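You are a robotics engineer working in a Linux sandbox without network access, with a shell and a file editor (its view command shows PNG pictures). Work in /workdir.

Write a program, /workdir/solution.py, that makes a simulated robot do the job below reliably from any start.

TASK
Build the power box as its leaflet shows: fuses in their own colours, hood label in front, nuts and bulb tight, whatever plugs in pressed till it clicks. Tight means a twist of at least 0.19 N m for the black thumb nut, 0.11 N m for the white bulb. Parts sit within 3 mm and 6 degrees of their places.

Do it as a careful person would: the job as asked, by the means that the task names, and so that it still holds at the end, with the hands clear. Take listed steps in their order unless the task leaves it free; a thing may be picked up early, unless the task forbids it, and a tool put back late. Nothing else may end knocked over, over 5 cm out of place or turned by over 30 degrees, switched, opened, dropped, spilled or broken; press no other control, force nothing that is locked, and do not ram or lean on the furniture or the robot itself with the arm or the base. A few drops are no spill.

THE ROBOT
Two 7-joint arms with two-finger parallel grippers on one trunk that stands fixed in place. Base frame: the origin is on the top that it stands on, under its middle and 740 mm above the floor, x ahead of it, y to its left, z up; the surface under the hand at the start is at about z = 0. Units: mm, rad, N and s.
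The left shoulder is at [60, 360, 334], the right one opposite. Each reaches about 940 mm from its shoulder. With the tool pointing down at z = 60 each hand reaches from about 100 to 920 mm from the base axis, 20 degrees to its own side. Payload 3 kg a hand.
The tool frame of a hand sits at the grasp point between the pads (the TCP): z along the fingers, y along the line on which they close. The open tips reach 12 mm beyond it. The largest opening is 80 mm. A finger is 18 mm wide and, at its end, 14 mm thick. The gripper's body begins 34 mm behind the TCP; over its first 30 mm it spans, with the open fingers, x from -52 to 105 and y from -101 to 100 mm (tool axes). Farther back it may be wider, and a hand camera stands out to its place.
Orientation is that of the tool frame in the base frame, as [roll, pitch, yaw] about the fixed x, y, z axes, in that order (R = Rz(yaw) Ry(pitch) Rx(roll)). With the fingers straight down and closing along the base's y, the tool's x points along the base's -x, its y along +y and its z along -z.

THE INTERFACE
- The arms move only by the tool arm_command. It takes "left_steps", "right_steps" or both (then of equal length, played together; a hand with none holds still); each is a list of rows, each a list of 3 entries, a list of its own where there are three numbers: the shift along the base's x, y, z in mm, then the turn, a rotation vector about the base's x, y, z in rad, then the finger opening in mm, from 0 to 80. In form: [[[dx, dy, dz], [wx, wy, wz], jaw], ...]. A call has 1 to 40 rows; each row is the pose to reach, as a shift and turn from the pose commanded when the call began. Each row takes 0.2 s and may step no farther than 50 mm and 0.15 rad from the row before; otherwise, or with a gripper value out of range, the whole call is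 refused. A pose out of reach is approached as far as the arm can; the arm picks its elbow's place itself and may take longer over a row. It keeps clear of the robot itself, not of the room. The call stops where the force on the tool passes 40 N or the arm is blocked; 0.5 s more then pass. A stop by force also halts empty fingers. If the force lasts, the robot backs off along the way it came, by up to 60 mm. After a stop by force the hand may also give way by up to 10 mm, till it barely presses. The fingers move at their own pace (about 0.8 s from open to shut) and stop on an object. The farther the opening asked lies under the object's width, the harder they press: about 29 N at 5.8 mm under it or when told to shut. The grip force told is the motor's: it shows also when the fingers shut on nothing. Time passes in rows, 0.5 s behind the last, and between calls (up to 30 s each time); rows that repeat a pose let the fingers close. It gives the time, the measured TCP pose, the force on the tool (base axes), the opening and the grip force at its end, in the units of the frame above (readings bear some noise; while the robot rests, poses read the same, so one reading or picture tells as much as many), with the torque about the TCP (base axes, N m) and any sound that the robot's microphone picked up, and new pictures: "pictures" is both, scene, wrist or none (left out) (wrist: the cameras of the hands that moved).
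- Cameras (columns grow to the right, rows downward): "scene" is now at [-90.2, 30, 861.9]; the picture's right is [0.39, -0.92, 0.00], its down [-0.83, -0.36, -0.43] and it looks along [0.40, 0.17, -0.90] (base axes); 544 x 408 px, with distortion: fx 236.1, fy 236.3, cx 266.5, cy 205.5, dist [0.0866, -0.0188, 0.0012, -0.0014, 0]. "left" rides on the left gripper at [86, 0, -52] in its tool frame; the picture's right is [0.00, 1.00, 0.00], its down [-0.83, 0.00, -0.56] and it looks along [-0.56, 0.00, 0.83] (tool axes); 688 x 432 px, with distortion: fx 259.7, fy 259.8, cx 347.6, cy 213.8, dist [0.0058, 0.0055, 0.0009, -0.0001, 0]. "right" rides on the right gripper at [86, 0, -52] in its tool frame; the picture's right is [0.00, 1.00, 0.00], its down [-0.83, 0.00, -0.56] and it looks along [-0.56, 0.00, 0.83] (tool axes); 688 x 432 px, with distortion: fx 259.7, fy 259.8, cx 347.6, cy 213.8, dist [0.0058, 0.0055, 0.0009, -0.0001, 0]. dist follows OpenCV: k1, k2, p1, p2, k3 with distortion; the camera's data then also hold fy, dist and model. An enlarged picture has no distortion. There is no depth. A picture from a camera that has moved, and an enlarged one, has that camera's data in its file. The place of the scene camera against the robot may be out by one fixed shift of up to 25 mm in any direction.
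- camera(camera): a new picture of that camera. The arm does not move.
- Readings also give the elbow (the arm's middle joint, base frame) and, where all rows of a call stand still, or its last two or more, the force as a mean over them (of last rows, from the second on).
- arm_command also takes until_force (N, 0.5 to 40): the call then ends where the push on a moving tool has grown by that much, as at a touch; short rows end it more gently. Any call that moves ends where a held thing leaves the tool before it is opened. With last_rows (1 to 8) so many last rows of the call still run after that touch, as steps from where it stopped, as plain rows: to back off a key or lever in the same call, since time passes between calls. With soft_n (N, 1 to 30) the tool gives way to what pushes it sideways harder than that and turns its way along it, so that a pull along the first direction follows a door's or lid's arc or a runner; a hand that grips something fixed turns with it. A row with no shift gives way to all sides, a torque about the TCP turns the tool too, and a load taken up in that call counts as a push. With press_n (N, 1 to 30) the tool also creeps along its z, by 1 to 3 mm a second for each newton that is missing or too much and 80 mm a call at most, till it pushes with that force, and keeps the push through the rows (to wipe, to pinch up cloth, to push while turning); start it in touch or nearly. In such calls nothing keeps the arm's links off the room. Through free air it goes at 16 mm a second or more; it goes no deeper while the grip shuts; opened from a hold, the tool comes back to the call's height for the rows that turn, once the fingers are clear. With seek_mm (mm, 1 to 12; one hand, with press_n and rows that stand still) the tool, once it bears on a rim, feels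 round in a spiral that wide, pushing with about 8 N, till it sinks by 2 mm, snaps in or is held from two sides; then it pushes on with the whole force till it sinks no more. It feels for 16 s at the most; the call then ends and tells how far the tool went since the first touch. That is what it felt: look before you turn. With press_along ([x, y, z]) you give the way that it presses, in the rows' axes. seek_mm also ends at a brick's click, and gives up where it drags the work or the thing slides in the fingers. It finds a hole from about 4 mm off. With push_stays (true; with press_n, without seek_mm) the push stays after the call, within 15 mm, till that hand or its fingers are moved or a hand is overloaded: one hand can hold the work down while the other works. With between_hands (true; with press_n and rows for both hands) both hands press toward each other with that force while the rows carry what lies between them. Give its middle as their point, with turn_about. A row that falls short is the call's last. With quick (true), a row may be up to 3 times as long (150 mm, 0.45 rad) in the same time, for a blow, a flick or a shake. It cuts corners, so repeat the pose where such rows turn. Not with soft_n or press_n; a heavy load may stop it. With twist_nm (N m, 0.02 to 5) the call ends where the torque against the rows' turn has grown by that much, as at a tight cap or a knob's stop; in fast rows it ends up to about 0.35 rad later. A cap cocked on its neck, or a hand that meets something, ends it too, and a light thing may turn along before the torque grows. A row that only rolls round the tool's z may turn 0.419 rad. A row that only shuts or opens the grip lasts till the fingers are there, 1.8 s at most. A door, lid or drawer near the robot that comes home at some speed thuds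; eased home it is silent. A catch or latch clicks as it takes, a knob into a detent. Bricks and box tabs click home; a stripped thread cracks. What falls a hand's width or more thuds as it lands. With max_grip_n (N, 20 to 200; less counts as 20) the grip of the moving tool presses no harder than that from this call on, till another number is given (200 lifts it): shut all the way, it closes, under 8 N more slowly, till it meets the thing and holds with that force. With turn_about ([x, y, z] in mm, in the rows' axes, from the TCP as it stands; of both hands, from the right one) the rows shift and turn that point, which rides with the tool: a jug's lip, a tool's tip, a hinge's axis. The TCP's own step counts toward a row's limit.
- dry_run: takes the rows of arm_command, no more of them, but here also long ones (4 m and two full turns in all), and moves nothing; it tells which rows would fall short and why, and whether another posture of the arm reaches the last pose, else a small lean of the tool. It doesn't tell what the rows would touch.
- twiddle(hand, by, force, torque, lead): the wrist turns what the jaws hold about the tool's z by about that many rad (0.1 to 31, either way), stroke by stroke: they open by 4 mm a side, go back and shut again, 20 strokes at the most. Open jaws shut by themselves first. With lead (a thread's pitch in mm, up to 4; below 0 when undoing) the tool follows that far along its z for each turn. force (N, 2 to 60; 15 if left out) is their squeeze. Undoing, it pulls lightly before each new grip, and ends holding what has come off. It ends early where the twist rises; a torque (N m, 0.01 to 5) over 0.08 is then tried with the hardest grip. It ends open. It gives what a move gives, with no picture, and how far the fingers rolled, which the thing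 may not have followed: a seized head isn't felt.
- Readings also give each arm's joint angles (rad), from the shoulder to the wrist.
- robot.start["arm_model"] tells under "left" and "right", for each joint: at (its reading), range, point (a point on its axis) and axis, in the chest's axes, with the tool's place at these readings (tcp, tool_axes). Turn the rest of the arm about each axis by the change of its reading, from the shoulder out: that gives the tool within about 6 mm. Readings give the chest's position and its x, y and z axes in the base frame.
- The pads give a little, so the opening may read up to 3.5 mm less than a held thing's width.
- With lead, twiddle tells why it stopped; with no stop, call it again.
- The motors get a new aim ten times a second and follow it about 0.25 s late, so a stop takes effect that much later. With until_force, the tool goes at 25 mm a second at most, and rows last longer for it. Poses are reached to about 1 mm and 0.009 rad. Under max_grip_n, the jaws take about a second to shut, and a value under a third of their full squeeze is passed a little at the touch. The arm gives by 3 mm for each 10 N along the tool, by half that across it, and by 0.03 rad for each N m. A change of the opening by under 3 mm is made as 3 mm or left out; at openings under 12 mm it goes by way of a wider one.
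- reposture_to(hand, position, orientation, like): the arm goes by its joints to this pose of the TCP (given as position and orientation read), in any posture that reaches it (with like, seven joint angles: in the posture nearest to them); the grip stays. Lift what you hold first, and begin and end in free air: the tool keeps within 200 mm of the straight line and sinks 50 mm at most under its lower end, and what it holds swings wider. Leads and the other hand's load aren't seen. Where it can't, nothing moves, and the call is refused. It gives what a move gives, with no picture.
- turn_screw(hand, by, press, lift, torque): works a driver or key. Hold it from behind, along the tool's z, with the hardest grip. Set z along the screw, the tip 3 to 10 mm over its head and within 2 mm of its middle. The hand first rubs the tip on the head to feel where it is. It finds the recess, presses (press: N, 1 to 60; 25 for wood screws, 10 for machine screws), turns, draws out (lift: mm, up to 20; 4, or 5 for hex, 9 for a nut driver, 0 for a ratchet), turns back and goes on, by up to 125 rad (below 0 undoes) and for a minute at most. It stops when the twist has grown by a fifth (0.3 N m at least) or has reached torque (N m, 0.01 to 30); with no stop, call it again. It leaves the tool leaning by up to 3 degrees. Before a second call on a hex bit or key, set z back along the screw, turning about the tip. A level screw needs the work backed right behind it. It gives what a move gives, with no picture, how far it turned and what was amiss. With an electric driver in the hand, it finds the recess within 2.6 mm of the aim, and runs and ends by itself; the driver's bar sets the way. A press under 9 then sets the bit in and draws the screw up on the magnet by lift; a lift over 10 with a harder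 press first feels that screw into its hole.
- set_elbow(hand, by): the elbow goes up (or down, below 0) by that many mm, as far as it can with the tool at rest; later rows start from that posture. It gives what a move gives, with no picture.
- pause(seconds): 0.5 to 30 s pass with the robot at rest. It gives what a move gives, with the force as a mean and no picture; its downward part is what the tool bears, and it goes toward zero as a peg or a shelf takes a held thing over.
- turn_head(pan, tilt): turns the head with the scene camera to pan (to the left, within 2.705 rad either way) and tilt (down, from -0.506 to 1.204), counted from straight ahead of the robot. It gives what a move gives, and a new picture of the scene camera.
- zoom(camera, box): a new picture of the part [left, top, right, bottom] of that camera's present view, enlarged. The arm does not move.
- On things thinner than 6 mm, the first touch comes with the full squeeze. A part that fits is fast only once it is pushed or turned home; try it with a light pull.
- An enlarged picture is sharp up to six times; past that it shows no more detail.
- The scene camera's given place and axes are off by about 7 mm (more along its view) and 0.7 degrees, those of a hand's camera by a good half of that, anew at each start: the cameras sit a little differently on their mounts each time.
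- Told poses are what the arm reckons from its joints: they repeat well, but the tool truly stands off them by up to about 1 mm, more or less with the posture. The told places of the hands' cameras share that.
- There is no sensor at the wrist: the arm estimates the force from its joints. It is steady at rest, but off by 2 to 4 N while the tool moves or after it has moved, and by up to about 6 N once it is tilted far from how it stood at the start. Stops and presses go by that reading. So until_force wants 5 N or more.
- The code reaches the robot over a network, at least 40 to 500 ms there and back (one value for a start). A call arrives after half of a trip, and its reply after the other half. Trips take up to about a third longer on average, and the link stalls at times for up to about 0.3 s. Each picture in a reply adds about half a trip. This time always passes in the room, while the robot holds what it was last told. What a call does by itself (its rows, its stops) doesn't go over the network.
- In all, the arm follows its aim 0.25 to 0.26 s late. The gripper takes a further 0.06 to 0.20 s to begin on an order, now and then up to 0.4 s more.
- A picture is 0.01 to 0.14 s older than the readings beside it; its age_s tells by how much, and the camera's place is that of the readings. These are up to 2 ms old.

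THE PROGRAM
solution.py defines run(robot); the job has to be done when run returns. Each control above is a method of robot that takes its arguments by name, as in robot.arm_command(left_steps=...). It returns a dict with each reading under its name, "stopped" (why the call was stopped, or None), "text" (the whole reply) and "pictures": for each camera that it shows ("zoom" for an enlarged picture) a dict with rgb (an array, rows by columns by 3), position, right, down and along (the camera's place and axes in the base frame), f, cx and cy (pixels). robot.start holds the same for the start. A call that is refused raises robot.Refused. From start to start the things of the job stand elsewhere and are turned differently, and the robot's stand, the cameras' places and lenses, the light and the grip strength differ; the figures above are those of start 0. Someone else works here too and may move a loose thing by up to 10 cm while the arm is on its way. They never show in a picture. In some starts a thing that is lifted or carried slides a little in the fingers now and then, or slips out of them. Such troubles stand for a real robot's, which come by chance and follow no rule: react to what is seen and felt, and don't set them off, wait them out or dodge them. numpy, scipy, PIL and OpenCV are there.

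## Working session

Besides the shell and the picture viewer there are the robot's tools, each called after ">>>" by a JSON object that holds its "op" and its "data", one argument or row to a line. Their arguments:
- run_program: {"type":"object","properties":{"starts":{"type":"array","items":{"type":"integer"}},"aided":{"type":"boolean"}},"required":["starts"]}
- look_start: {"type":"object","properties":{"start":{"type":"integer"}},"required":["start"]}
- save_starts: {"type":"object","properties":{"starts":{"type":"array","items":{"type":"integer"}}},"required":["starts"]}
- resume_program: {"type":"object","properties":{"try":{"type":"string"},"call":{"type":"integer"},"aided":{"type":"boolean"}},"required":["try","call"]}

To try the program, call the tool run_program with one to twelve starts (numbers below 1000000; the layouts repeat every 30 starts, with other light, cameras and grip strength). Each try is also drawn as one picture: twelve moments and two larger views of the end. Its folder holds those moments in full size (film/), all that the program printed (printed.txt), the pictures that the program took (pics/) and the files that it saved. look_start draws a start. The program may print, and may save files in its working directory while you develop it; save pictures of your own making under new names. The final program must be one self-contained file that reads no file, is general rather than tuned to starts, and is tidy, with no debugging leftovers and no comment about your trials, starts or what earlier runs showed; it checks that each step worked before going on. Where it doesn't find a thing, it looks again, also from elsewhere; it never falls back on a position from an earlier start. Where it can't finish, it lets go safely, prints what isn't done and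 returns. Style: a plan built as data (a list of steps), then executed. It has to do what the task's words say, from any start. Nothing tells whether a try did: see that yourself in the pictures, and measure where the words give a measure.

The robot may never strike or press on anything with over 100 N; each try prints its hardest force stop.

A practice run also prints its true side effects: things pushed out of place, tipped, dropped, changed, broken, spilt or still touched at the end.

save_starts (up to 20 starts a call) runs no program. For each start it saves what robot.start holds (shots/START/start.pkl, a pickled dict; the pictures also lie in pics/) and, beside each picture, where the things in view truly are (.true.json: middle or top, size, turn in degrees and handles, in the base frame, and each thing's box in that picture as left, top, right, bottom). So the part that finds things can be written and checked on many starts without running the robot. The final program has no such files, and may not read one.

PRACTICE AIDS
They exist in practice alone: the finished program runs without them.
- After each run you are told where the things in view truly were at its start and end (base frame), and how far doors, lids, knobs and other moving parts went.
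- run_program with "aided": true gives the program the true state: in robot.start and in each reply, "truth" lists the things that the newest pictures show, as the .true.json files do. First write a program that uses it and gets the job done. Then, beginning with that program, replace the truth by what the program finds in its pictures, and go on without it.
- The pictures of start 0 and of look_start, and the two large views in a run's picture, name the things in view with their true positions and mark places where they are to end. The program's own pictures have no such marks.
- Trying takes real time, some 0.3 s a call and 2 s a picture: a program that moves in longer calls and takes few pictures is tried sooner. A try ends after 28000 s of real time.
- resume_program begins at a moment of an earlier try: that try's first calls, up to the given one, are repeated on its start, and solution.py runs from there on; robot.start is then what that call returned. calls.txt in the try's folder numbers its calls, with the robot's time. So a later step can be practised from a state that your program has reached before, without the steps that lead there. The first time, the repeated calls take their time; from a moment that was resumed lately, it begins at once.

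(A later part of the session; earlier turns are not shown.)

View /workdir/dev/v/a.png

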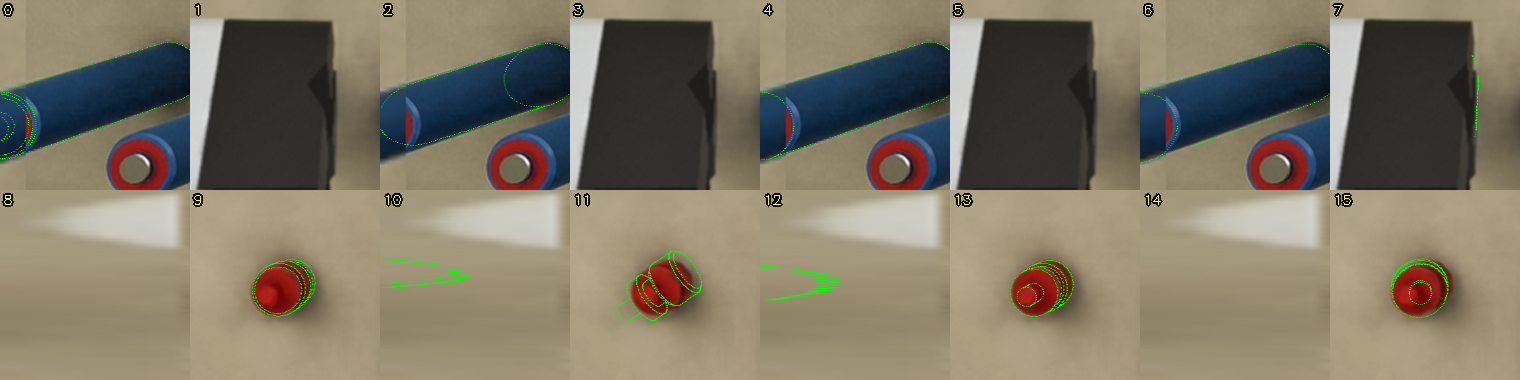

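```bash
cd /workdir && wc -l src/* dev/*.py && cat src/10_geometry.py src/20_view.py
```

```text
   239 src/10_geometry.py
   195 src/20_view.py
    89 src/30_kinematics.py
   223 src/40_parts.py
   192 src/50_search.py
   243 src/60_room.py
   143 src/70_arm.py
    90 src/80_bench.py
    49 dev/ba.py
    16 dev/core.py
    20 dev/dbg.py
    46 dev/exp_parts.py
    42 dev/harness.py
     9 dev/lab.py
    27 dev/m_ch.py
    29 dev/m_f.py
    54 dev/m_f2.py
    20 dev/m_he.py
    43 dev/m_parts.py
    19 dev/mont.py
    13 dev/ortho.py
     6 dev/pano.py
    46 dev/pfit.py
    16 dev/selfc.py
    28 dev/selfc2.py
    39 dev/selfc3.py
    10 dev/t.py
    26 dev/t2.py
     9 dev/tags.py
     7 dev/tr.py
    31 dev/tri.py
    31 dev/tsearch.py
   106 dev/xl.py
  2156 total
import itertools
from dataclasses import dataclass, field
from functools import cached_property

import cv2
import numpy as np
from scipy import ndimage
from scipy.spatial.transform import Rotation

# ---------------------------------------------------------------------------
# Frames
# ---------------------------------------------------------------------------

X, Y, Z = np.eye(3)


def unit(v):
    v = np.asarray(v, float)
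    return v / np.maximum(np.linalg.norm(v, axis=-1, keepdims=True), 1e-12)


def turn(vector):
    """Rotation matrix of a rotation vector."""
    return cv2.Rodrigues(np.asarray(vector, float))[0]


def turn_vector(matrix):
    return Rotation.from_matrix(matrix).as_rotvec()


def about(axis, degrees):
    return turn(unit(axis) * np.radians(degrees))


def angle_between(a, b):
    return np.degrees(np.arccos(np.clip(unit(a) @ unit(b), -1, 1)))


class Frame:
    """A place and an orientation; `a @ b` chains frames, `a(points)` maps points."""

    def __init__(self, p=(0, 0, 0), R=np.eye(3)):
        self.p, self.R = np.array(p, float), np.array(R, float)

    def __matmul__(self, other):
        return Frame(self(other.p), self.R @ other.R)

    def __call__(self, points):
        return np.asarray(points, float) @ self.R.T + self.p

    @property
    def inv(self):
        return Frame(-self.R.T @ self.p, self.R.T)

    @property
    def yaw(self):
        return np.degrees(np.arctan2(self.R[1, 0], self.R[0, 0]))

    def shifted(self, by):
        return Frame(self.p + by, self.R)

    def raised(self, by):
        return self.shifted(by * Z)

    def nudged(self, step):
        """Shifted by step[:3] and turned about its own origin by step[3:], in the outer axes."""
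        return Frame(self.p + step[:3], turn(step[3:]) @ self.R)

    def step_to(self, other):
        return np.r_[other.p - self.p, turn_vector(other.R @ self.R.T)]

    def __repr__(self):
        return f"{np.round(self.p, 1)} {np.round(Rotation.from_matrix(self.R).as_euler('ZYX', degrees=True), 1)}"


def flat(x, y, z=0.0, yaw=0.0):
    return Frame((x, y, z), about(Z, yaw))


def placed(points, places, axes):
    """The same points in each of many frames."""
    return points @ axes.transpose(0, 2, 1) + places[:, None]


def stacked(frames):
    return np.array([f.p for f in frames]).reshape(-1, 3), np.array([f.R for f in frames]).reshape(-1, 3, 3)


# ---------------------------------------------------------------------------
# Shapes: convex solids whose edges can be matched to pictures
# ---------------------------------------------------------------------------

class Solid:
    """A convex body lofted through rings of points. A `mark` is only the outline of its last ring."""

    def __init__(self, rings, colour, mark=False, edges=True):
        self.rings, self.colour, self.mark, self.edges = np.array(rings, float), colour, mark, edges

    def at(self, frame):
        return Solid(frame(self.rings), self.colour, self.mark, self.edges)

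    def faces(self):
        """Outward normals of the side faces (ring, segment) and of both caps, and all face planes."""
        r, ahead = self.rings, np.roll(self.rings, -1, 1)
        sides = unit(np.cross(ahead[1:] - r[:-1], r[1:] - ahead[:-1]))
        top = unit(np.cross(r[-1], ahead[-1]).sum(0))
        normals = np.vstack([sides.reshape(-1, 3), -top, top])
        points = np.vstack([r[:-1].reshape(-1, 3), r[0, 0], r[-1, 0]])
        return sides, top, np.c_[normals, (normals * points).sum(1)]

    def surface(self, spacing):
        """Points spread evenly over the faces, with their outward normals."""
        r = np.concatenate([np.broadcast_to(self.rings[0].mean(0), self.rings[:1].shape), self.rings,
                            np.broadcast_to(self.rings[-1].mean(0), self.rings[:1].shape)])[-2 * self.mark:]
        ahead = np.roll(r, -1, 1)
        a, b, c = (np.concatenate(pair).reshape(-1, 3) for pair in
                   ((r[:-1], r[:-1]), (ahead[:-1], ahead[1:]), (ahead[1:], r[1:])))
        normals = np.cross(b - a, c - a)
        area = np.cumsum(np.linalg.norm(normals, axis=1)) / 2
        k = np.arange(round(area[-1] / spacing ** 2)) + 0.5
        face = np.minimum(np.searchsorted(area, k * spacing ** 2), len(area) - 1)
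        u, v = np.sqrt(k * 0.7548777 % 1)[:, None], (k * 0.5698403 % 1)[:, None]
        return a[face] * (1 - u) + b[face] * u * (1 - v) + c[face] * u * v, unit(normals[face])


def ring(x, y, z, wide, deep, corner=0.0):
    """A level rectangle with rounded corners, counter-clockwise."""
    points = []
    for k, (sx, sy) in enumerate(((1, 1), (-1, 1), (-1, -1), (1, -1))):
        for a in (k + np.linspace(0, 1, 5 if corner else 1)) * np.pi / 2:
            points.append((x + sx * (wide / 2 - corner) + corner * np.cos(a),
                           y + sy * (deep / 2 - corner) + corner * np.sin(a), z))
    return np.array(points)


def block(x, y, wide, deep, low, high, colour, corner=0.0, **how):
    return Solid([ring(x, y, z, wide, deep, corner) for z in (low, high)], colour, **how)


def lathe(x, y, profile, colour, sides=32, **how):
    """A round body from (radius, height) pairs."""
    a = np.arange(sides) * 2 * np.pi / sides
    return Solid([np.c_[x + r * np.cos(a), y + r * np.sin(a), np.full(sides, z)] for r, z in profile], colour, **how)


def slot(x, y, wide, deep, z, colour=None, corner=0.0, **how):
    return block(x, y, wide, deep, z - 1, z, colour, corner, mark=True, **how)


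def circle(x, y, radius, z, colour=None):
    return lathe(x, y, [(radius, z - 1), (radius, z)], colour, mark=True)


class Shape:
    """Solids in one frame, with points sampled along all their edges."""

    def __init__(self, solids, spacing=1.5):
        self.solids, self.bodies = solids, []
        ends, normals, owner, count = [], [], [], 0
        for index, solid in enumerate(solids):
            m, n = solid.rings.shape[:2]
            ids = count + np.arange(m * n).reshape(m, n)
            count += m * n
            sides, top, planes = solid.faces()
            if not solid.mark:
                middle = solid.rings.mean((0, 1))
                self.bodies.append((planes, middle, np.linalg.norm(solid.rings - middle, axis=2).max()))
            if not solid.edges:
                continue
            layers = np.concatenate([np.tile(-top, (1, n, 1)), sides, np.tile(top, (1, n, 1))])
            along = np.stack([ids, np.roll(ids, -1, 1)], -1)
            if solid.mark:
                groups = [(along[-1], np.stack([layers[-1], -layers[-1] * 0], -2))]
            else:
                groups = [(along, np.stack([layers[:-1], layers[1:]], -2)),
                          (np.stack([ids[:-1], ids[1:]], -1), np.stack([sides, np.roll(sides, 1, 1)], -2))]
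            for pairs, faces in groups:
                ends.append(pairs.reshape(-1, 2))
                normals.append(faces.reshape(-1, 2, 3))
                owner.append(np.full(len(ends[-1]), index))
        self.corners = np.vstack([s.rings.reshape(-1, 3) for s in solids])
        if not ends:
            return
        ends, normals, owner = np.vstack(ends), np.vstack(normals), np.concatenate(owner)
        span = self.corners[ends[:, 1]] - self.corners[ends[:, 0]]
        length = np.linalg.norm(span, axis=1)
        counts = np.maximum(1, np.round(length / spacing)).astype(int)
        edge = np.repeat(np.arange(len(ends)), counts)
        self.ends, self.part = ends[edge], (np.concatenate([np.arange(c) for c in counts]) + 0.5) / counts[edge]
        self.points = self.corners[self.ends[:, 0]] + span[edge] * self.part[:, None]
        self.tangents, self.normals, self.owner = unit(span)[edge], normals[edge], owner[edge]
        self.weight = np.minimum(1.0, (length / counts)[edge] / spacing)
        self.sharp = (self.normals[:, 0] * self.normals[:, 1]).sum(1) < 0.8

    def hides(self, eye, points, slack=0.3):
        """Which of the points lie behind or inside this shape, seen from the eye (all in the shape's frame)."""
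        hidden = np.zeros(len(points), bool)
        rays = points - eye
        length = np.linalg.norm(rays, axis=1)
        rays = rays / length[:, None]
        for planes, middle, radius in self.bodies:
            to = middle - eye
            near = np.flatnonzero(~hidden & (to @ to - (rays @ to) ** 2 < radius ** 2))
            rate = rays[near] @ planes[:, :3].T
            with np.errstate(divide="ignore", invalid="ignore"):
                t = (planes[:, 3] - slack - planes[:, :3] @ eye) / rate
            enter = np.where(rate < 0, t, 0).max(1, initial=0)
            leave = np.where(rate >= 0, t, np.inf).min(1, initial=np.inf)
            hidden[near] = enter < np.minimum(leave, length[near])
        return hidden

    def seen_edges(self, eye):
        """Indices of the edge points that show from the eye."""
        facing = np.einsum("nij,nj->ni", self.normals, eye - self.points) > 0
        outline = facing[:, 0] != facing[:, 1]
        index = np.flatnonzero(outline | (self.sharp & facing.any(1)))
        return index[~self.hides(eye, self.points[index])]

    def gaps(self, points):
        """Roughly the distances of the points from this shape; below zero for those inside."""
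        return np.min([(points @ planes[:, :3].T - planes[:, 3]).max(1) for planes, _, _ in self.bodies], 0)

    def skin(self, spacing):
        """Points on all faces and sharp edges, close enough together to feel for obstacles with."""
        cloud = np.vstack([self.corners, *(s.surface(spacing / 2)[0] for s in self.solids if not s.mark)])
        return cloud[np.unique(np.floor(cloud / spacing), axis=0, return_index=True)[1]]


class Lines:
    """Straight edges that always show."""

    def __init__(self, starts, ends, spacing=0.6):
        counts = (np.linalg.norm(ends - starts, axis=1) / spacing).astype(int)
        self.points = np.vstack([a + np.linspace(0.08, 0.92, n)[:, None] * (b - a) for a, b, n in zip(starts, ends, counts)])
        self.tangents = np.repeat(unit(ends - starts), counts, 0)
        self.weight, self.corners = np.ones(len(self.points)), np.vstack([starts, ends])

    def seen_edges(self, eye):
        return np.arange(len(self.points))


# ---------------------------------------------------------------------------
# Pictures
# ---------------------------------------------------------------------------

FAINT_EDGE = 0.08

# Bounds of log(red / green), log(blue / green) and log(brightness), each against the table's.
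COLOURS = {
    "table": ((-0.07, 0.06), (-0.07, 0.06), (-0.5, 0.5)), "wood": ((0.05, 0.26), (-0.45, -0.07), (-0.9, 1)),
    "red": ((0.72, 9), (-0.4, 0.5), (-9, 9)), "orange": ((0.27, 1.0), (-9, -0.2), (-9, 9)),
    "yellow": ((-0.2, 0.28), (-9, -0.45), (-0.8, 9)), "green": ((-9, -0.16), (-0.8, 0.12), (-9, -0.2)),
    "blue": ((-9, -0.14), (0.3, 9), (-9, 9)), "white": ((-0.25, 0.08), (0.07, 0.36), (-0.3, 9)),
    "dark": ((-0.25, 0.12), (0.0, 0.38), (-9, -0.5)), "steel": ((-0.25, 0.08), (0.06, 0.38), (-9, 9))}
COLOURS["print"] = COLOURS["white"]


class View:
    """One picture with its camera; `correction` is the camera's true frame within the told one."""

    def __init__(self, picture, correction=Frame()):
        self.rgb = np.ascontiguousarray(picture["rgb"])
        u, _, vt = np.linalg.svd(np.array([picture["right"], picture["down"], picture["along"]], float).T)
        self.told = Frame(picture["position"], u @ vt)
        self.frame = self.told @ correction
        self.focal = np.array([picture["f"], picture.get("fy", picture["f"])], float)
        self.centre = np.array([picture["cx"], picture["cy"]], float)
        self.dist = np.array(picture.get("dist", np.zeros(5)), float)
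        self.size = np.array(self.rgb.shape[1::-1])
        self.screens = []

    @cached_property
    def tones(self):
        """Log colours, in which an edge between dark faces counts like one between bright faces."""
        return cv2.GaussianBlur(np.log(self.rgb.astype(np.float32) + 25), (0, 0), 0.8)

    @cached_property
    def grain(self):
        """The direction of the edge at each pixel as (cos, sin) of twice its normal's angle; zero off edges."""
        gx, gy = (cv2.Sobel(self.tones, cv2.CV_32F, *order, ksize=1) for order in ((1, 0), (0, 1)))
        power = (gx * gx + gy * gy).mean(-1)
        pooled = np.maximum(cv2.dilate(power, np.ones((5, 5))), 0) + FAINT_EDGE ** 2
        return np.dstack([(gx * gx - gy * gy).mean(-1), 2 * (gx * gy).mean(-1)]) / pooled[..., None]

    def depth(self, points):
        return (points - self.frame.p) @ self.frame.R[:, 2]

    def project(self, points):
        v = (np.asarray(points, float) - self.frame.p) @ self.frame.R
        n = np.clip(v[..., :2] / np.maximum(v[..., 2:], 1e-3), -2.2, 2.2)
        if self.dist.any():
            k1, k2, p1, p2, k3 = self.dist
            x, y = n[..., 0], n[..., 1]
            r2 = x * x + y * y
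            bulge = np.minimum(r2, 3.0)
            n = n * (1 + bulge * (k1 + bulge * (k2 + bulge * k3)))[..., None] + np.stack(
                [2 * p1 * x * y + p2 * (r2 + 2 * x * x), p1 * (r2 + 2 * y * y) + 2 * p2 * x * y], -1)
        return n * self.focal + self.centre

    def rays(self, pixels):
        n = ((np.asarray(pixels, float) - self.centre) / self.focal).reshape(-1, 1, 2)
        n = cv2.undistortPoints(n, np.eye(3), self.dist).reshape(-1, 2)
        return unit(np.c_[n, np.ones(len(n))] @ self.frame.R.T).reshape(*np.shape(pixels)[:-1], 3)

    def on_level(self, pixels, z):
        """Where the rays through these pixels meet the level plane at height z."""
        rays = self.rays(pixels)
        return self.frame.p + rays * (z - self.frame.p[2]) / np.minimum(rays[..., 2:], -1e-3)

    def inside(self, pixels, margin=0):
        x, y = np.moveaxis(pixels, -1, 0)
        return (np.minimum(x, y) >= margin) & (x <= self.size[0] - 1 - margin) & (y <= self.size[1] - 1 - margin)

    def cut(self, points, border):
        """The part of this view that holds the points, with so many mm around them."""
        pixels, pad = self.project(points), 12 + border * self.focal[0] / max(self.depth(points).min(), 50)
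        low = np.clip(pixels.min(0) - pad, 0, self.size - 8).astype(int)
        high = np.clip(pixels.max(0) + pad, low + 8, self.size).astype(int)
        part = object.__new__(View)
        vars(part).update(frame=self.frame, focal=self.focal, dist=self.dist, screens=self.screens, size=high - low,
                          centre=self.centre - low, rgb=self.rgb[low[1]:high[1], low[0]:high[0]])
        return part

    def screened(self, points, others=()):
        """Which points are behind the robot's fingers or one of the other (shape, frame) pairs."""
        hidden = np.zeros(len(points), bool)
        for shape, frame in [*self.screens, *others]:
            back = frame.inv
            hidden |= shape.hides(back(self.frame.p), back(points))
        return hidden


def sample(image, pixels):
    pixels = pixels.astype(np.float32)
    return cv2.remap(image, pixels[..., 0], pixels[..., 1], cv2.INTER_LINEAR, borderMode=cv2.BORDER_REPLICATE)


class Edges:
    """The edge points of a shape that show in one view, and how their pixels follow a step of the shape."""

    def __init__(self, shape, frame, view, others=()):
        index = shape.seen_edges(frame.inv(view.frame.p))
        points = frame(shape.points[index])
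        keep = view.inside(view.project(points), 3) & (view.depth(points) > 20)
        keep[keep] = ~view.screened(points[keep], others)
        index, self.points, self.view = index[keep], points[keep], view
        self.arms, self.weight = self.points - frame.p, shape.weight[index]
        self.pixels = view.project(self.points)
        self.along = unit(view.project(self.points + 0.1 * shape.tangents[index] @ frame.R.T) - self.pixels)
        self.across = self.along[:, ::-1] * (1, -1)
        slope = np.stack([((view.project(self.points + 0.1 * e) - self.pixels) * self.across).sum(1) * 10
                          for e in np.eye(3)], 1)
        self.rates = np.c_[slope, np.cross(self.arms, slope)]
        self.scale = view.focal[0] / view.depth(self.points)

    def scores(self, steps, blur):
        """How well the edges run along the picture's after each of these steps, give or take `blur` mm."""
        some = slice(None, None, len(self.points) // 150 + 1)
        grain = cv2.GaussianBlur(self.view.grain, (0, 0), max(1.0, blur * self.scale.mean()))
        moved = self.points[some] + steps[:, None, :3] + np.cross(steps[:, None, 3:], self.arms[some])
        nx, ny = self.across[some].T
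        agreement = (sample(grain, self.view.project(moved)) * np.c_[nx * nx - ny * ny, 2 * nx * ny]).sum(-1)
        return agreement @ self.weight[some] * some.step * max(1.0, blur * self.scale.mean())

    def probe(self, reach):
        """Reads the picture across each edge point, `reach` mm to either side."""
        half = int(np.clip(np.ceil(reach * self.scale.max()), 3, 60))
        line = self.pixels[:, None] + self.across[:, None] * np.arange(-half - 2, half + 3)[:, None]
        tones = sum(sample(self.view.tones, line + self.along[:, None] * s) for s in (-2, 0, 2)) / 3
        rise = np.sqrt(((tones[:, 2:] - tones[:, :-2]) ** 2).mean(-1))
        before, here, after = rise[:, :-2], rise[:, 1:-1], rise[:, 2:]
        self.peaks = np.where((here > before) & (here >= after), here ** 2 / (here ** 2 + FAINT_EDGE ** 2), 0)
        self.places = np.arange(-half, half + 1) + np.clip(
            0.5 * (before - after) / np.minimum(before - 2 * here + after, -1e-6), -1, 1)

    def match(self, step, spread):
        """After this step: the offset in pixels of the likeliest edge for each point, and its weight."""
        width = np.maximum(spread * self.scale, 0.7)[:, None]
        merit = self.peaks * np.exp(-0.5 * ((self.places - (self.rates @ step)[:, None]) / width) ** 2)
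        best = np.arange(len(merit)), merit.argmax(1)
        return self.places[best], merit[best] * self.weight


def doubt(shift, degrees, R=np.eye(3)):
    """Covariance of a pose from its spreads along and about the axes R."""
    sigma = np.r_[np.broadcast_to(shift, 3), np.radians(np.broadcast_to(degrees, 3))]
    root = np.kron(np.eye(2), R) * sigma
    return root @ root.T


@dataclass
class Fit:
    """A fitted pose with its covariance, the share of its edges that were found, and how many show."""
    frame: Frame
    cov: np.ndarray
    support: float = 0.0
    shown: float = 0.0


def fit_edges(pairs, guess, cov, others=()):
    """The pose near `guess` at which the edges of the (shape, view) pairs lie on those in the pictures."""
    def edges_at(frame):
        return [e for e in (Edges(shape, frame, view, others) for shape, view in pairs) if len(e.points) > 3]

    frame, prior, root = guess, np.linalg.inv(cov), np.linalg.cholesky(cov)
    pairs = [(shape, view.cut(guess(shape.corners), 10 + 3 * np.sqrt(cov.max()))) for shape, view in pairs]
    edges = edges_at(frame)
    if not edges:
        return Fit(guess, cov)
    spread = np.sqrt(np.mean(np.concatenate([((e.rates @ root) ** 2).sum(1) / e.scale ** 2 for e in edges])))
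    draws, share = np.random.default_rng(0).normal(size=(1500, 6)), 1.0
    while spread * share > 0.8 and edges:
        steps = np.vstack([np.zeros(6), draws @ root.T * share * 1.2])
        total = steps + guess.step_to(frame)
        merit = sum(e.scores(steps, 0.3 * spread * share) for e in edges) / sum(e.weight.sum() for e in edges)
        frame = frame.nudged(steps[np.argmax(merit - 0.004 * (total @ prior * total).sum(1))])
        edges, share = edges_at(frame), share / 2
    for spread in (0.9, 0.5, 0.25, 0.15):
        edges = edges_at(frame)
        if not edges:
            return Fit(guess, cov)
        rates = np.vstack([e.rates for e in edges])
        trust = np.concatenate([0.1 / (0.4 ** 2 + (0.1 * e.scale) ** 2) for e in edges])
        step = np.zeros(6)
        for e in edges:
            e.probe(3 * spread)
        for _ in range(6):
            offsets, found = np.concatenate([e.match(step, spread) for e in edges], 1)
            information = rates.T @ (rates * (found * trust)[:, None]) + prior
            step = np.linalg.solve(information, rates.T @ (found * trust * offsets) - prior @ guess.step_to(frame))
        support = sum(e.match(step, 0.3)[1].sum() for e in edges)
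        frame = frame.nudged(step)
    shown = sum(e.weight.sum() for e in edges)
    return Fit(frame, np.linalg.inv(information), support / shown, shown)
```

```bash
cd /workdir && cat src/30_kinematics.py src/40_parts.py
```

```text
# ---------------------------------------------------------------------------
# Arm kinematics
# ---------------------------------------------------------------------------

LINK_RADII = np.array([56, 56, 56, 56, 45, 43, 43, 43, 48])


def cross_matrix(v):
    return np.cross(np.eye(3), v)


class Chain:
    """The joints of one arm; all methods work on many postures at once."""

    def __init__(self, model, chest):
        self.at = np.array(model["at"])
        self.low, self.high = np.array(model["range"]).T
        self.points, self.axes = chest(model["point"]), unit(model["axis"]) @ chest.R.T
        u, _, vt = np.linalg.svd(np.array(model["tool_axes"]).T)
        self.tool = chest @ Frame(model["tcp"], u @ vt)
        self.shoulder, self.hand = self.points[0], np.sign(self.axes[0, 2])

    def forward(self, q):
        """Tool places and axes, and the points and axes of all joints."""
        R, p = np.tile(np.eye(3), (len(q), 1, 1)), np.zeros((len(q), 3))
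        points, axes = [], []
        for point, axis, angle in zip(self.points, self.axes, (q - self.at).T):
            points.append(R @ point + p)
            axes.append(R @ axis)
            K = cross_matrix(axis)
            R = R @ (np.eye(3) + np.sin(angle)[:, None, None] * K + (1 - np.cos(angle))[:, None, None] * (K @ K))
            p = points[-1] - R @ point
        return R @ self.tool.p + p, R @ self.tool.R, np.stack(points, 1), np.stack(axes, 1)

    def pose(self, q):
        (place,), (axes,), _, _ = self.forward(q[None])
        return Frame(place, axes)

    def margin(self, q):
        return np.minimum(q - self.low, self.high - q).min(-1)

    def strain(self, q):
        """How awkward postures are (elbow swung aside, joints near their ends), and the gradient of that."""
        under, over = np.maximum(0, self.low + 0.35 - q), np.maximum(0, q - self.high + 0.35)
        rest = q * (0.03, 0, 0.3, 0, 0.1, 0, 0)
        return (rest * q + 12 * (under ** 2 + over ** 2)).sum(-1), 2 * rest + 24 * (over - under)

    def solve(self, places, axes, q, steps=60, relax=True):
        """Postures for tool poses, starting from q, and whether each one reaches its pose."""
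        q = np.array(q, float)
        for step in range(steps + 1):
            if relax and step % 10 == 9:
                mirrored = q * (1, -1, 1, 1, 1, 1, 1) - np.sign(q) * (np.pi, 0, np.pi, 0, 0, 0, 0)
                q = np.where((self.strain(mirrored)[0] < self.strain(q)[0])[:, None], mirrored, q)
            p, R, points, joint_axes = self.forward(q)
            error = np.c_[(places - p) / 300, Rotation.from_matrix(axes @ R.transpose(0, 2, 1)).as_rotvec()]
            if step == steps:
                return q, np.linalg.norm(error, axis=1) < 0.003
            J = np.concatenate([np.cross(joint_axes, p[:, None] - points) / 300, joint_axes], 2).transpose(0, 2, 1)
            ease = np.clip(np.minimum(q - self.low, self.high - q) / 0.1, 0.02, 1)[:, :, None]
            JT = J.transpose(0, 2, 1) * ease
            inverse = JT @ np.linalg.inv(J @ JT + 3e-4 * np.eye(6))
            drift = -0.12 * self.strain(q)[1][..., None] * (relax and step < steps - 6)
            move = (drift + inverse @ (error[..., None] - J @ drift))[..., 0]
            move *= np.minimum(1, 0.35 / np.maximum(np.abs(move).max(1, keepdims=True), 1e-9))
            q = np.clip(q + move, self.low + 0.01, self.high - 0.01)

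    def seeds(self, places, axes, swing):
        """Starting postures that face the places, with the elbow swung aside by `swing` and the wrist turned to suit."""
        q = np.tile([0, 0.1, swing, 2.2, 0.6 * swing, 0.9, 0], (len(places), 1)).astype(float)
        for joint, goal in ((0, places - self.shoulder), (6, axes[:, :, 0])):
            p, R, _, joint_axes = self.forward(q)
            now = p - self.shoulder if joint == 0 else R[:, :, 0]
            axis = joint_axes[:, joint]
            now = now - axis * (now * axis).sum(1, keepdims=True)
            angle = np.arctan2((np.cross(now, goal) * axis).sum(1), (now * goal).sum(1))
            middle = (self.low[joint] + self.high[joint]) / 2
            q[:, joint] = (angle - middle + np.pi) % (2 * np.pi) + middle - np.pi
        return np.clip(q, self.low + 0.1, self.high - 0.1)

    def balls(self, q):
        """Centres of the balls of LINK_RADII that cover the arm from its elbow to its wrist."""
        _, _, points, axes = self.forward(q)
        elbow, wrist, ahead, aside = points[:, 3], points[:, 4], self.hand * axes[:, 4], self.hand * axes[:, 5]
        return np.stack([points[:, 2], elbow + 55 * axes[:, 3], elbow - 55 * axes[:, 3], wrist - 280 * ahead,
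                         *(wrist - back * ahead + out * aside for back, out in ((190, 25), (120, 62), (55, 78), (0, 78))),
                         wrist], 1)


# ---------------------------------------------------------------------------
# The gripper, in its tool frame
# ---------------------------------------------------------------------------

def slab(x, y, z):
    """A level rectangle between two pairs of bounds."""
    return ring(np.mean(x), np.mean(y), z, np.ptp(x), np.ptp(y))


def loft(*rings):
    return Solid(rings, None, edges=False)


FINGER = Shape([loft(slab((-8.8, 9), (0, 15), -6.4), slab((-8.8, 9), (0, 14.2), 9.5), slab((-7, 7), (0, 13), 11.3)),
                loft(slab((-10.4, 10.4), (15, 24), -21.3), slab((-9, 9), (8, 15.4), -6.4)),
                loft(slab((-11.4, 11.4), (11.5, 26.5), -36), slab((-11.4, 11.4), (11.5, 26), -22))])
PALM = Shape([loft(slab((-32, 32), (-101, 101), -110), slab((-32, 32), (-101, 101), -85),
                   slab((-21, 21), (-101, 101), -60), slab((-14, 14), (-100, 100), -34)),
              loft(slab((-52, -28), (-16, 16), -84), slab((-52, -28), (-16, 16), -46)),
              loft(slab((73, 110), (-16, 16), -87), slab((73, 110), (-16, 16), -47)),
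              loft(slab((28, 82), (-12, 12), -100), slab((28, 82), (-12, 12), -70)),
              lathe(0, 0, [(46, -200), (46, -110)], None, 12, edges=False)])
HAND_BALLS = np.array([*((0, y, z, 24) for y in (-78, -39, 0, 39, 78) for z in (-58, -80)), (88, 0, -58, 19),
                       (60, 0, -85, 17), (-40, 0, -65, 18), *((0, 0, z, 48) for z in (-140, -195, -250)),
                       (0, 25, 0, 12), (0, -25, 0, 12), (0, 36, -28, 12), (0, -36, -28, 12)])
FINGER_SKIN, PALM_SKIN = FINGER.skin(4), PALM.skin(11)
FINGER_EDGES = np.array([
    [(9.0, 9.37, 9.1), (9.11, 9.32, -6.4)], [(8.05, 0.59, 9.77), (8.98, 14.2, 9.36)],
    [(8.98, 14.2, 9.36), (9.14, 14.25, -6.38)], [(9.12, 7.94, -6.42), (-7.87, 7.97, -6.38)],
    [(-7.87, 7.97, -6.38), (-7.94, 0.29, -6.15)], [(9.12, 7.94, -6.42), (10.52, 16.61, -21.57)],
    [(9.14, 15.41, -6.13), (10.41, 24.06, -21.03)], [(11.39, 11.62, -23.57), (10.88, 15.91, -23.32)]])


def finger_frames(opening):
    return [flat(0, opening / 2), flat(0, -opening / 2, yaw=180)]


def finger_lines(opening):
    one = FINGER_EDGES + Y * opening / 2
    return Lines(*np.concatenate([one, one * (1, -1, 1)]).transpose(1, 0, 2))


# ---------------------------------------------------------------------------
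# The parts; each frame sits under the middle of the part as it stands when built in
# ---------------------------------------------------------------------------

ROUND = 24


@dataclass(frozen=True)
class Grip:
    """The pads close across `width`, along the bearing `across` of the part.

    `height` is where they hold it from straight above, `slanted` where they may hold it at a slant, and
    `depths` how far back from those places they may stay."""
    across: float
    width: float
    height: float
    slanted: tuple = ()
    depths: tuple = (0, 4, 8)


@dataclass(eq=False)
class Kind:
    """`symmetry` counts the like poses in a full turn about z; `lying` lists the other ways to rest on a table;
    `perch` is how high it stands in its holder."""
    name: str
    solids: list
    colour: str
    symmetry: int = 1
    grips: tuple = ()
    lying: tuple = ()
    perch: float = 0

    @cached_property
    def radius(self):
        return np.linalg.norm(np.ptp(np.vstack([s.rings.reshape(-1, 3) for s in self.solids]), axis=0)) / 2

    @cached_property
    def shape(self):
        return Shape(self.solids, np.clip(self.radius / 40, 0.7, 2.5))

    @cached_property
    def middle(self):
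        return (self.shape.corners.min(0) + self.shape.corners.max(0)) / 2

    @cached_property
    def skin(self):
        return self.shape.skin(np.clip(self.radius / 8, 5, 12))

    @cached_property
    def spins(self):
        return [flat(0, 0, yaw=360 * k / self.symmetry) for k in range(self.symmetry)]

    @cached_property
    def holds(self):
        return Holds(self)

    @cached_property
    def paint(self):
        """Points on the bare coloured faces: their places, normals and indices into COLOURS."""
        patches = []
        for index, solid in enumerate(self.solids):
            if solid.colour in COLOURS:
                points, normals = solid.surface(min(self.radius / 7, 15))
                bare = self.shape.gaps(points + 0.4 * normals) > 0
                for mark in (s for s in self.solids[index + 1:] if s.mark):
                    planes = mark.faces()[2]
                    bare &= ((points - 0.5 * normals) @ planes[:, :3].T > planes[:, 3]).any(1)
                patches.append(np.c_[points, normals, np.full(len(points), list(COLOURS).index(solid.colour))][bare])
        patches = np.vstack(patches)
        return patches[:, :3], patches[:, 3:6], patches[:, 6].astype(int)

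    @cached_property
    def heart(self):
        """The middle of the faces in its main colour."""
        return self.paint[0][self.paint[2] == list(COLOURS).index(self.colour)].mean(0)

    def plain(self, frame):
        """The like pose of a round part that has its x level and its y rising; any other part's as it is."""
        if self.symmetry != ROUND or abs(frame.R[2, 2]) > 0.9999:
            return frame
        return frame @ flat(0, 0, yaw=np.degrees(np.arctan2(-frame.R[2, 0], frame.R[2, 1])))

    def apart(self, a, b):
        """How far the middle moves, and by how many degrees the part turns, between two poses of it."""
        if self.symmetry == ROUND:
            degrees = angle_between(a.R[:, 2], b.R[:, 2])
        else:
            degrees = min(np.degrees(np.linalg.norm(a.step_to(b @ spin)[3:])) for spin in self.spins)
        return np.linalg.norm(a(self.middle) - b(self.middle)), degrees

    def alike(self, a, b, mm, degrees=12):
        return np.less(self.apart(a, b), (mm, degrees)).all()

    def lowest(self, frame):
        return frame(self.shape.corners)[:, 2].min()

    def resting(self, x, y, R, level=0.0):
        """The part turned by R, with its middle over (x, y) and its lowest point on the level."""
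        return Frame((*((x, y) - (R @ self.middle)[:2]), level - (self.shape.corners @ R[2]).min()), R)


def both(make):
    return [make(side) for side in (-1, 1)]


def fuse(colour):
    return Kind(f"{colour} fuse", [
        block(0, 0, 29, 9, 12, 34, colour, 1), *both(lambda s: block(8.5 * s, 0, 7.8, 1.5, 0, 12, "steel")),
        *both(lambda s: slot(8.5 * s, 0, 4, 2.4, 34, "steel"))], colour, 2,
        (Grip(90, 9, 27, (23,)), Grip(0, 29, 27, (17, 22), (0, 4, 8, 11))), (about(X, 90), about(Y, 90)), 8)


WELLS = [(x, y) for x in (-80, -40, 0) for y in (-26, 26)]
STUDS = (-112, 32)
GLOBE = [(22.5 * np.cos(a), 43.5 + 22.5 * np.sin(a)) for a in np.radians(np.arange(-60, 85, 12))]

CHASSIS = Kind("chassis", [
    block(0, 0, 288.2, 143.9, 0, 14, "steel", 3), slot(0, 0, 276.5, 132.5, 22, corner=2), slot(0, 0, 268.2, 124.1, 22),
    *both(lambda s: block(136.2 * s, 0, 4, 131, 14, 22, "dark", edges=False)),
    *both(lambda s: block(0, 64.1 * s, 275, 4, 14, 22, "dark", edges=False)),
    block(-40, 0, 120, 94, 14, 32, "dark", 3), *(circle(x, y, 16.6, 32) for x, y in WELLS),
    *(lathe(x, 0, [(6.9, 14), (6.9, 81.5)], "dark") for x in STUDS),
    *(lathe(x, 0, [(3, 81.5), (3, 99), (2.8, 100.5)], "steel") for x in STUDS),
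    block(78, -42, 36, 18, 14, 30, "red", 2), block(78, 42, 36, 18, 14, 30, "blue", 2),
    *(slot(78 + x, y, 8.9, 2.5, 30) for x in (-8.5, 8.5) for y in (-42, 42)),
    block(78, 0, 32.1, 32.1, 14, 30, "white", 2), *(slot(78 + x, y, 7.1, 2.5, 30) for x in (-8, 8) for y in (-8, 8)),
    block(119.1, 0, 11.4, 57, 14, 29.8, "dark"), slot(119.1, 0, 2.5, 48.6, 29.8)], "dark")
CELL = Kind("cell", [
    lathe(0, 0, [(16, 0), (16, 65.3), (15.3, 66)], "blue"), circle(0, 0, 13.5, 66, "red"),
    lathe(0, 0, [(6.5, 66), (6.5, 68)], "steel")], "blue", ROUND, (Grip(0, 32, 61, (56, 45, 33), (0, 4)),),
    (about(X, 90), about(X, 180)))
RED_FUSE, BLUE_FUSE = fuse("red"), fuse("blue")
RELAY = Kind("relay", [
    block(0, 0, 28, 28, 12, 38.5, "yellow", 1),
    *(block(x, y, 6.3, 1.5, 0, 12, "steel") for x in (-8, 8) for y in (-8, 8))], "yellow", 2,
    (Grip(90, 28, 32, (27,)), Grip(0, 28, 32, (27,)), Grip(90, 28, 39)), (about(X, 90), about(Y, 90)))
BOARD = Kind("charger board", [
    block(0, 0, 1.8, 47.5, 0, 58, "green"), block(0, 0, 9.6, 35.6, 36.4, 56.8, "mirror"),
    *both(lambda s: slot(3 * s, 0, 3.6, 35.6, 56.8, "white", edges=False))], "white", 2,
    (Grip(0, 9.6, 51, (47,)), Grip(90, 47.5, 51, (45, 35), (0, 4, 8, 11)), Grip(0, 9.6, 56)), (about(Y, 84), about(X, 90)), 5)
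PLATE = Kind("contact plate", [
    block(0, 0, 168, 80, 0, 6, "orange", 10), block(0, 0, 59, 13, 6, 18, "dark", 1),
    *both(lambda s: circle(72 * s, 0, 3.5, 6)), *both(lambda s: slot(0, 26 * s, 108, 14, 6))], "orange", 2,
    (Grip(90, 13, 19, (21,), (0, 2)), Grip(0, 59, 19, (21,), (0, 2))))
NUT = Kind("thumb nut", [
    lathe(0, 0, [(12.4, 3.5), (12.4, 15)], "dark"), circle(0, 0, 3.1, 15),
    lathe(0, 0, [(7, 0), (7, 3.5)], "dark")], "dark", ROUND, (Grip(0, 25, 14, (9,), (0, 4, 8, 11)),),
    (about(X, 90), about(X, 180)))
HOOD = Kind("hood", [
    block(0, 0, 283.4, 139.6, 0, 105, "orange"), block(0, 0, 69.5, 14, 122.5, 135, "dark", 1),
    *both(lambda s: block(30 * s, 0, 9, 12, 105, 122.5, "dark", edges=False)),
    lathe(-92, 0, [(14, 105), (14, 124.5)], "white"), circle(-92, 0, 9, 124.5),
    lathe(92, 0, [(13, 105), (13, 121.5)], "dark"), circle(92, 0, 7.5, 121.5)], "orange", 1,
    (Grip(90, 14, 130, (129,), (0, 4)), Grip(0, 69.5, 130, (129,), (0, 4))))
PLUG = Kind("plug", [
    lathe(0, 0, [(4.75, 0), (4.75, 13)], "red"), lathe(0, 0, [(12, 13), (12, 19)], "red"),
    lathe(0, 0, [(7.3, 19), (7.3, 26.5)], "red"),
    lathe(0, 0, [(11.5, 26.5), (12.8, 28), (12.8, 40.3), (11.3, 42)], "red")], "red", ROUND,
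    (Grip(0, 25.5, 36, (33, 29)),), (about(X, 86), about(X, 180)), 6)
BULB = Kind("bulb", [
    lathe(0, 0, [(6, 0), (6, 14)], "steel"), lathe(0, 0, [(9, 14), (11, 24)], "white"), lathe(0, 0, GLOBE, "white")],
    "white", ROUND, (Grip(0, 45, 46, (43.5,), (2,)),), (about(X, 68),), 6)
RACK = Kind("rack", [
    block(0, 0, 280, 70, 0, 20, "wood", 3), slot(10, 0, 24, 20, 20), circle(110, 0, 5.1, 20),
    *(slot(x, 0, 26, 2.7, 20) for x in (-110, -50)), slot(60, 0, 2.7, 49.5, 20)], "wood")
STAND = Kind("bulb stand", [lathe(0, 0, [(30, 0), (30, 22)], "wood"), circle(0, 0, 7, 22)], "wood", ROUND)
LEAFLET = Kind("leaflet", [
    Solid([slab((0.571 * z, 190 - 0.11 * z), (-211, 211), z) for z in np.linspace(0, 266, 12)], "card", edges=False),
    slot(0, 0, 306, 422, 0, "print").at(Frame((76, 0, 133), about(Y, -60.3)))], "print")
MOUNTS = Kind("robot's feet", [
    lathe(0, 0, [(53, 0), (53, 48)], "steel", edges=False), block(-20, 0, 156, 62, 0, 102, "steel", edges=False),
    *both(lambda s: block(18, 360 * s, 226, 190, 0, 18, "steel", 40, edges=False)),
    *both(lambda s: block(25, 360 * s, 210, 150, 0, 70, "steel", 50, edges=False))], "steel")
COLUMNS = [*both(lambda s: lathe(60, 360 * s, [(70, 0), (70, 300)], "steel")), block(-20, 0, 80, 50, 100, 400, "steel")]

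# The robot's fixed bodies as rods (end, end, radius), with the berth that it gives them.
TRUNK = [((0, 0, 100), (-165, 0, 860), 24), ((-60, 0, 75), (10, 0, 75), 38), ((0, 0, 0), (0, 0, 20), 62),
         *both(lambda s: ((58, 360 * s, 0), (58, 360 * s, 104), 112)),
         *both(lambda s: ((60, 360 * s, 140), (60, 360 * s, 334), 73))]
```

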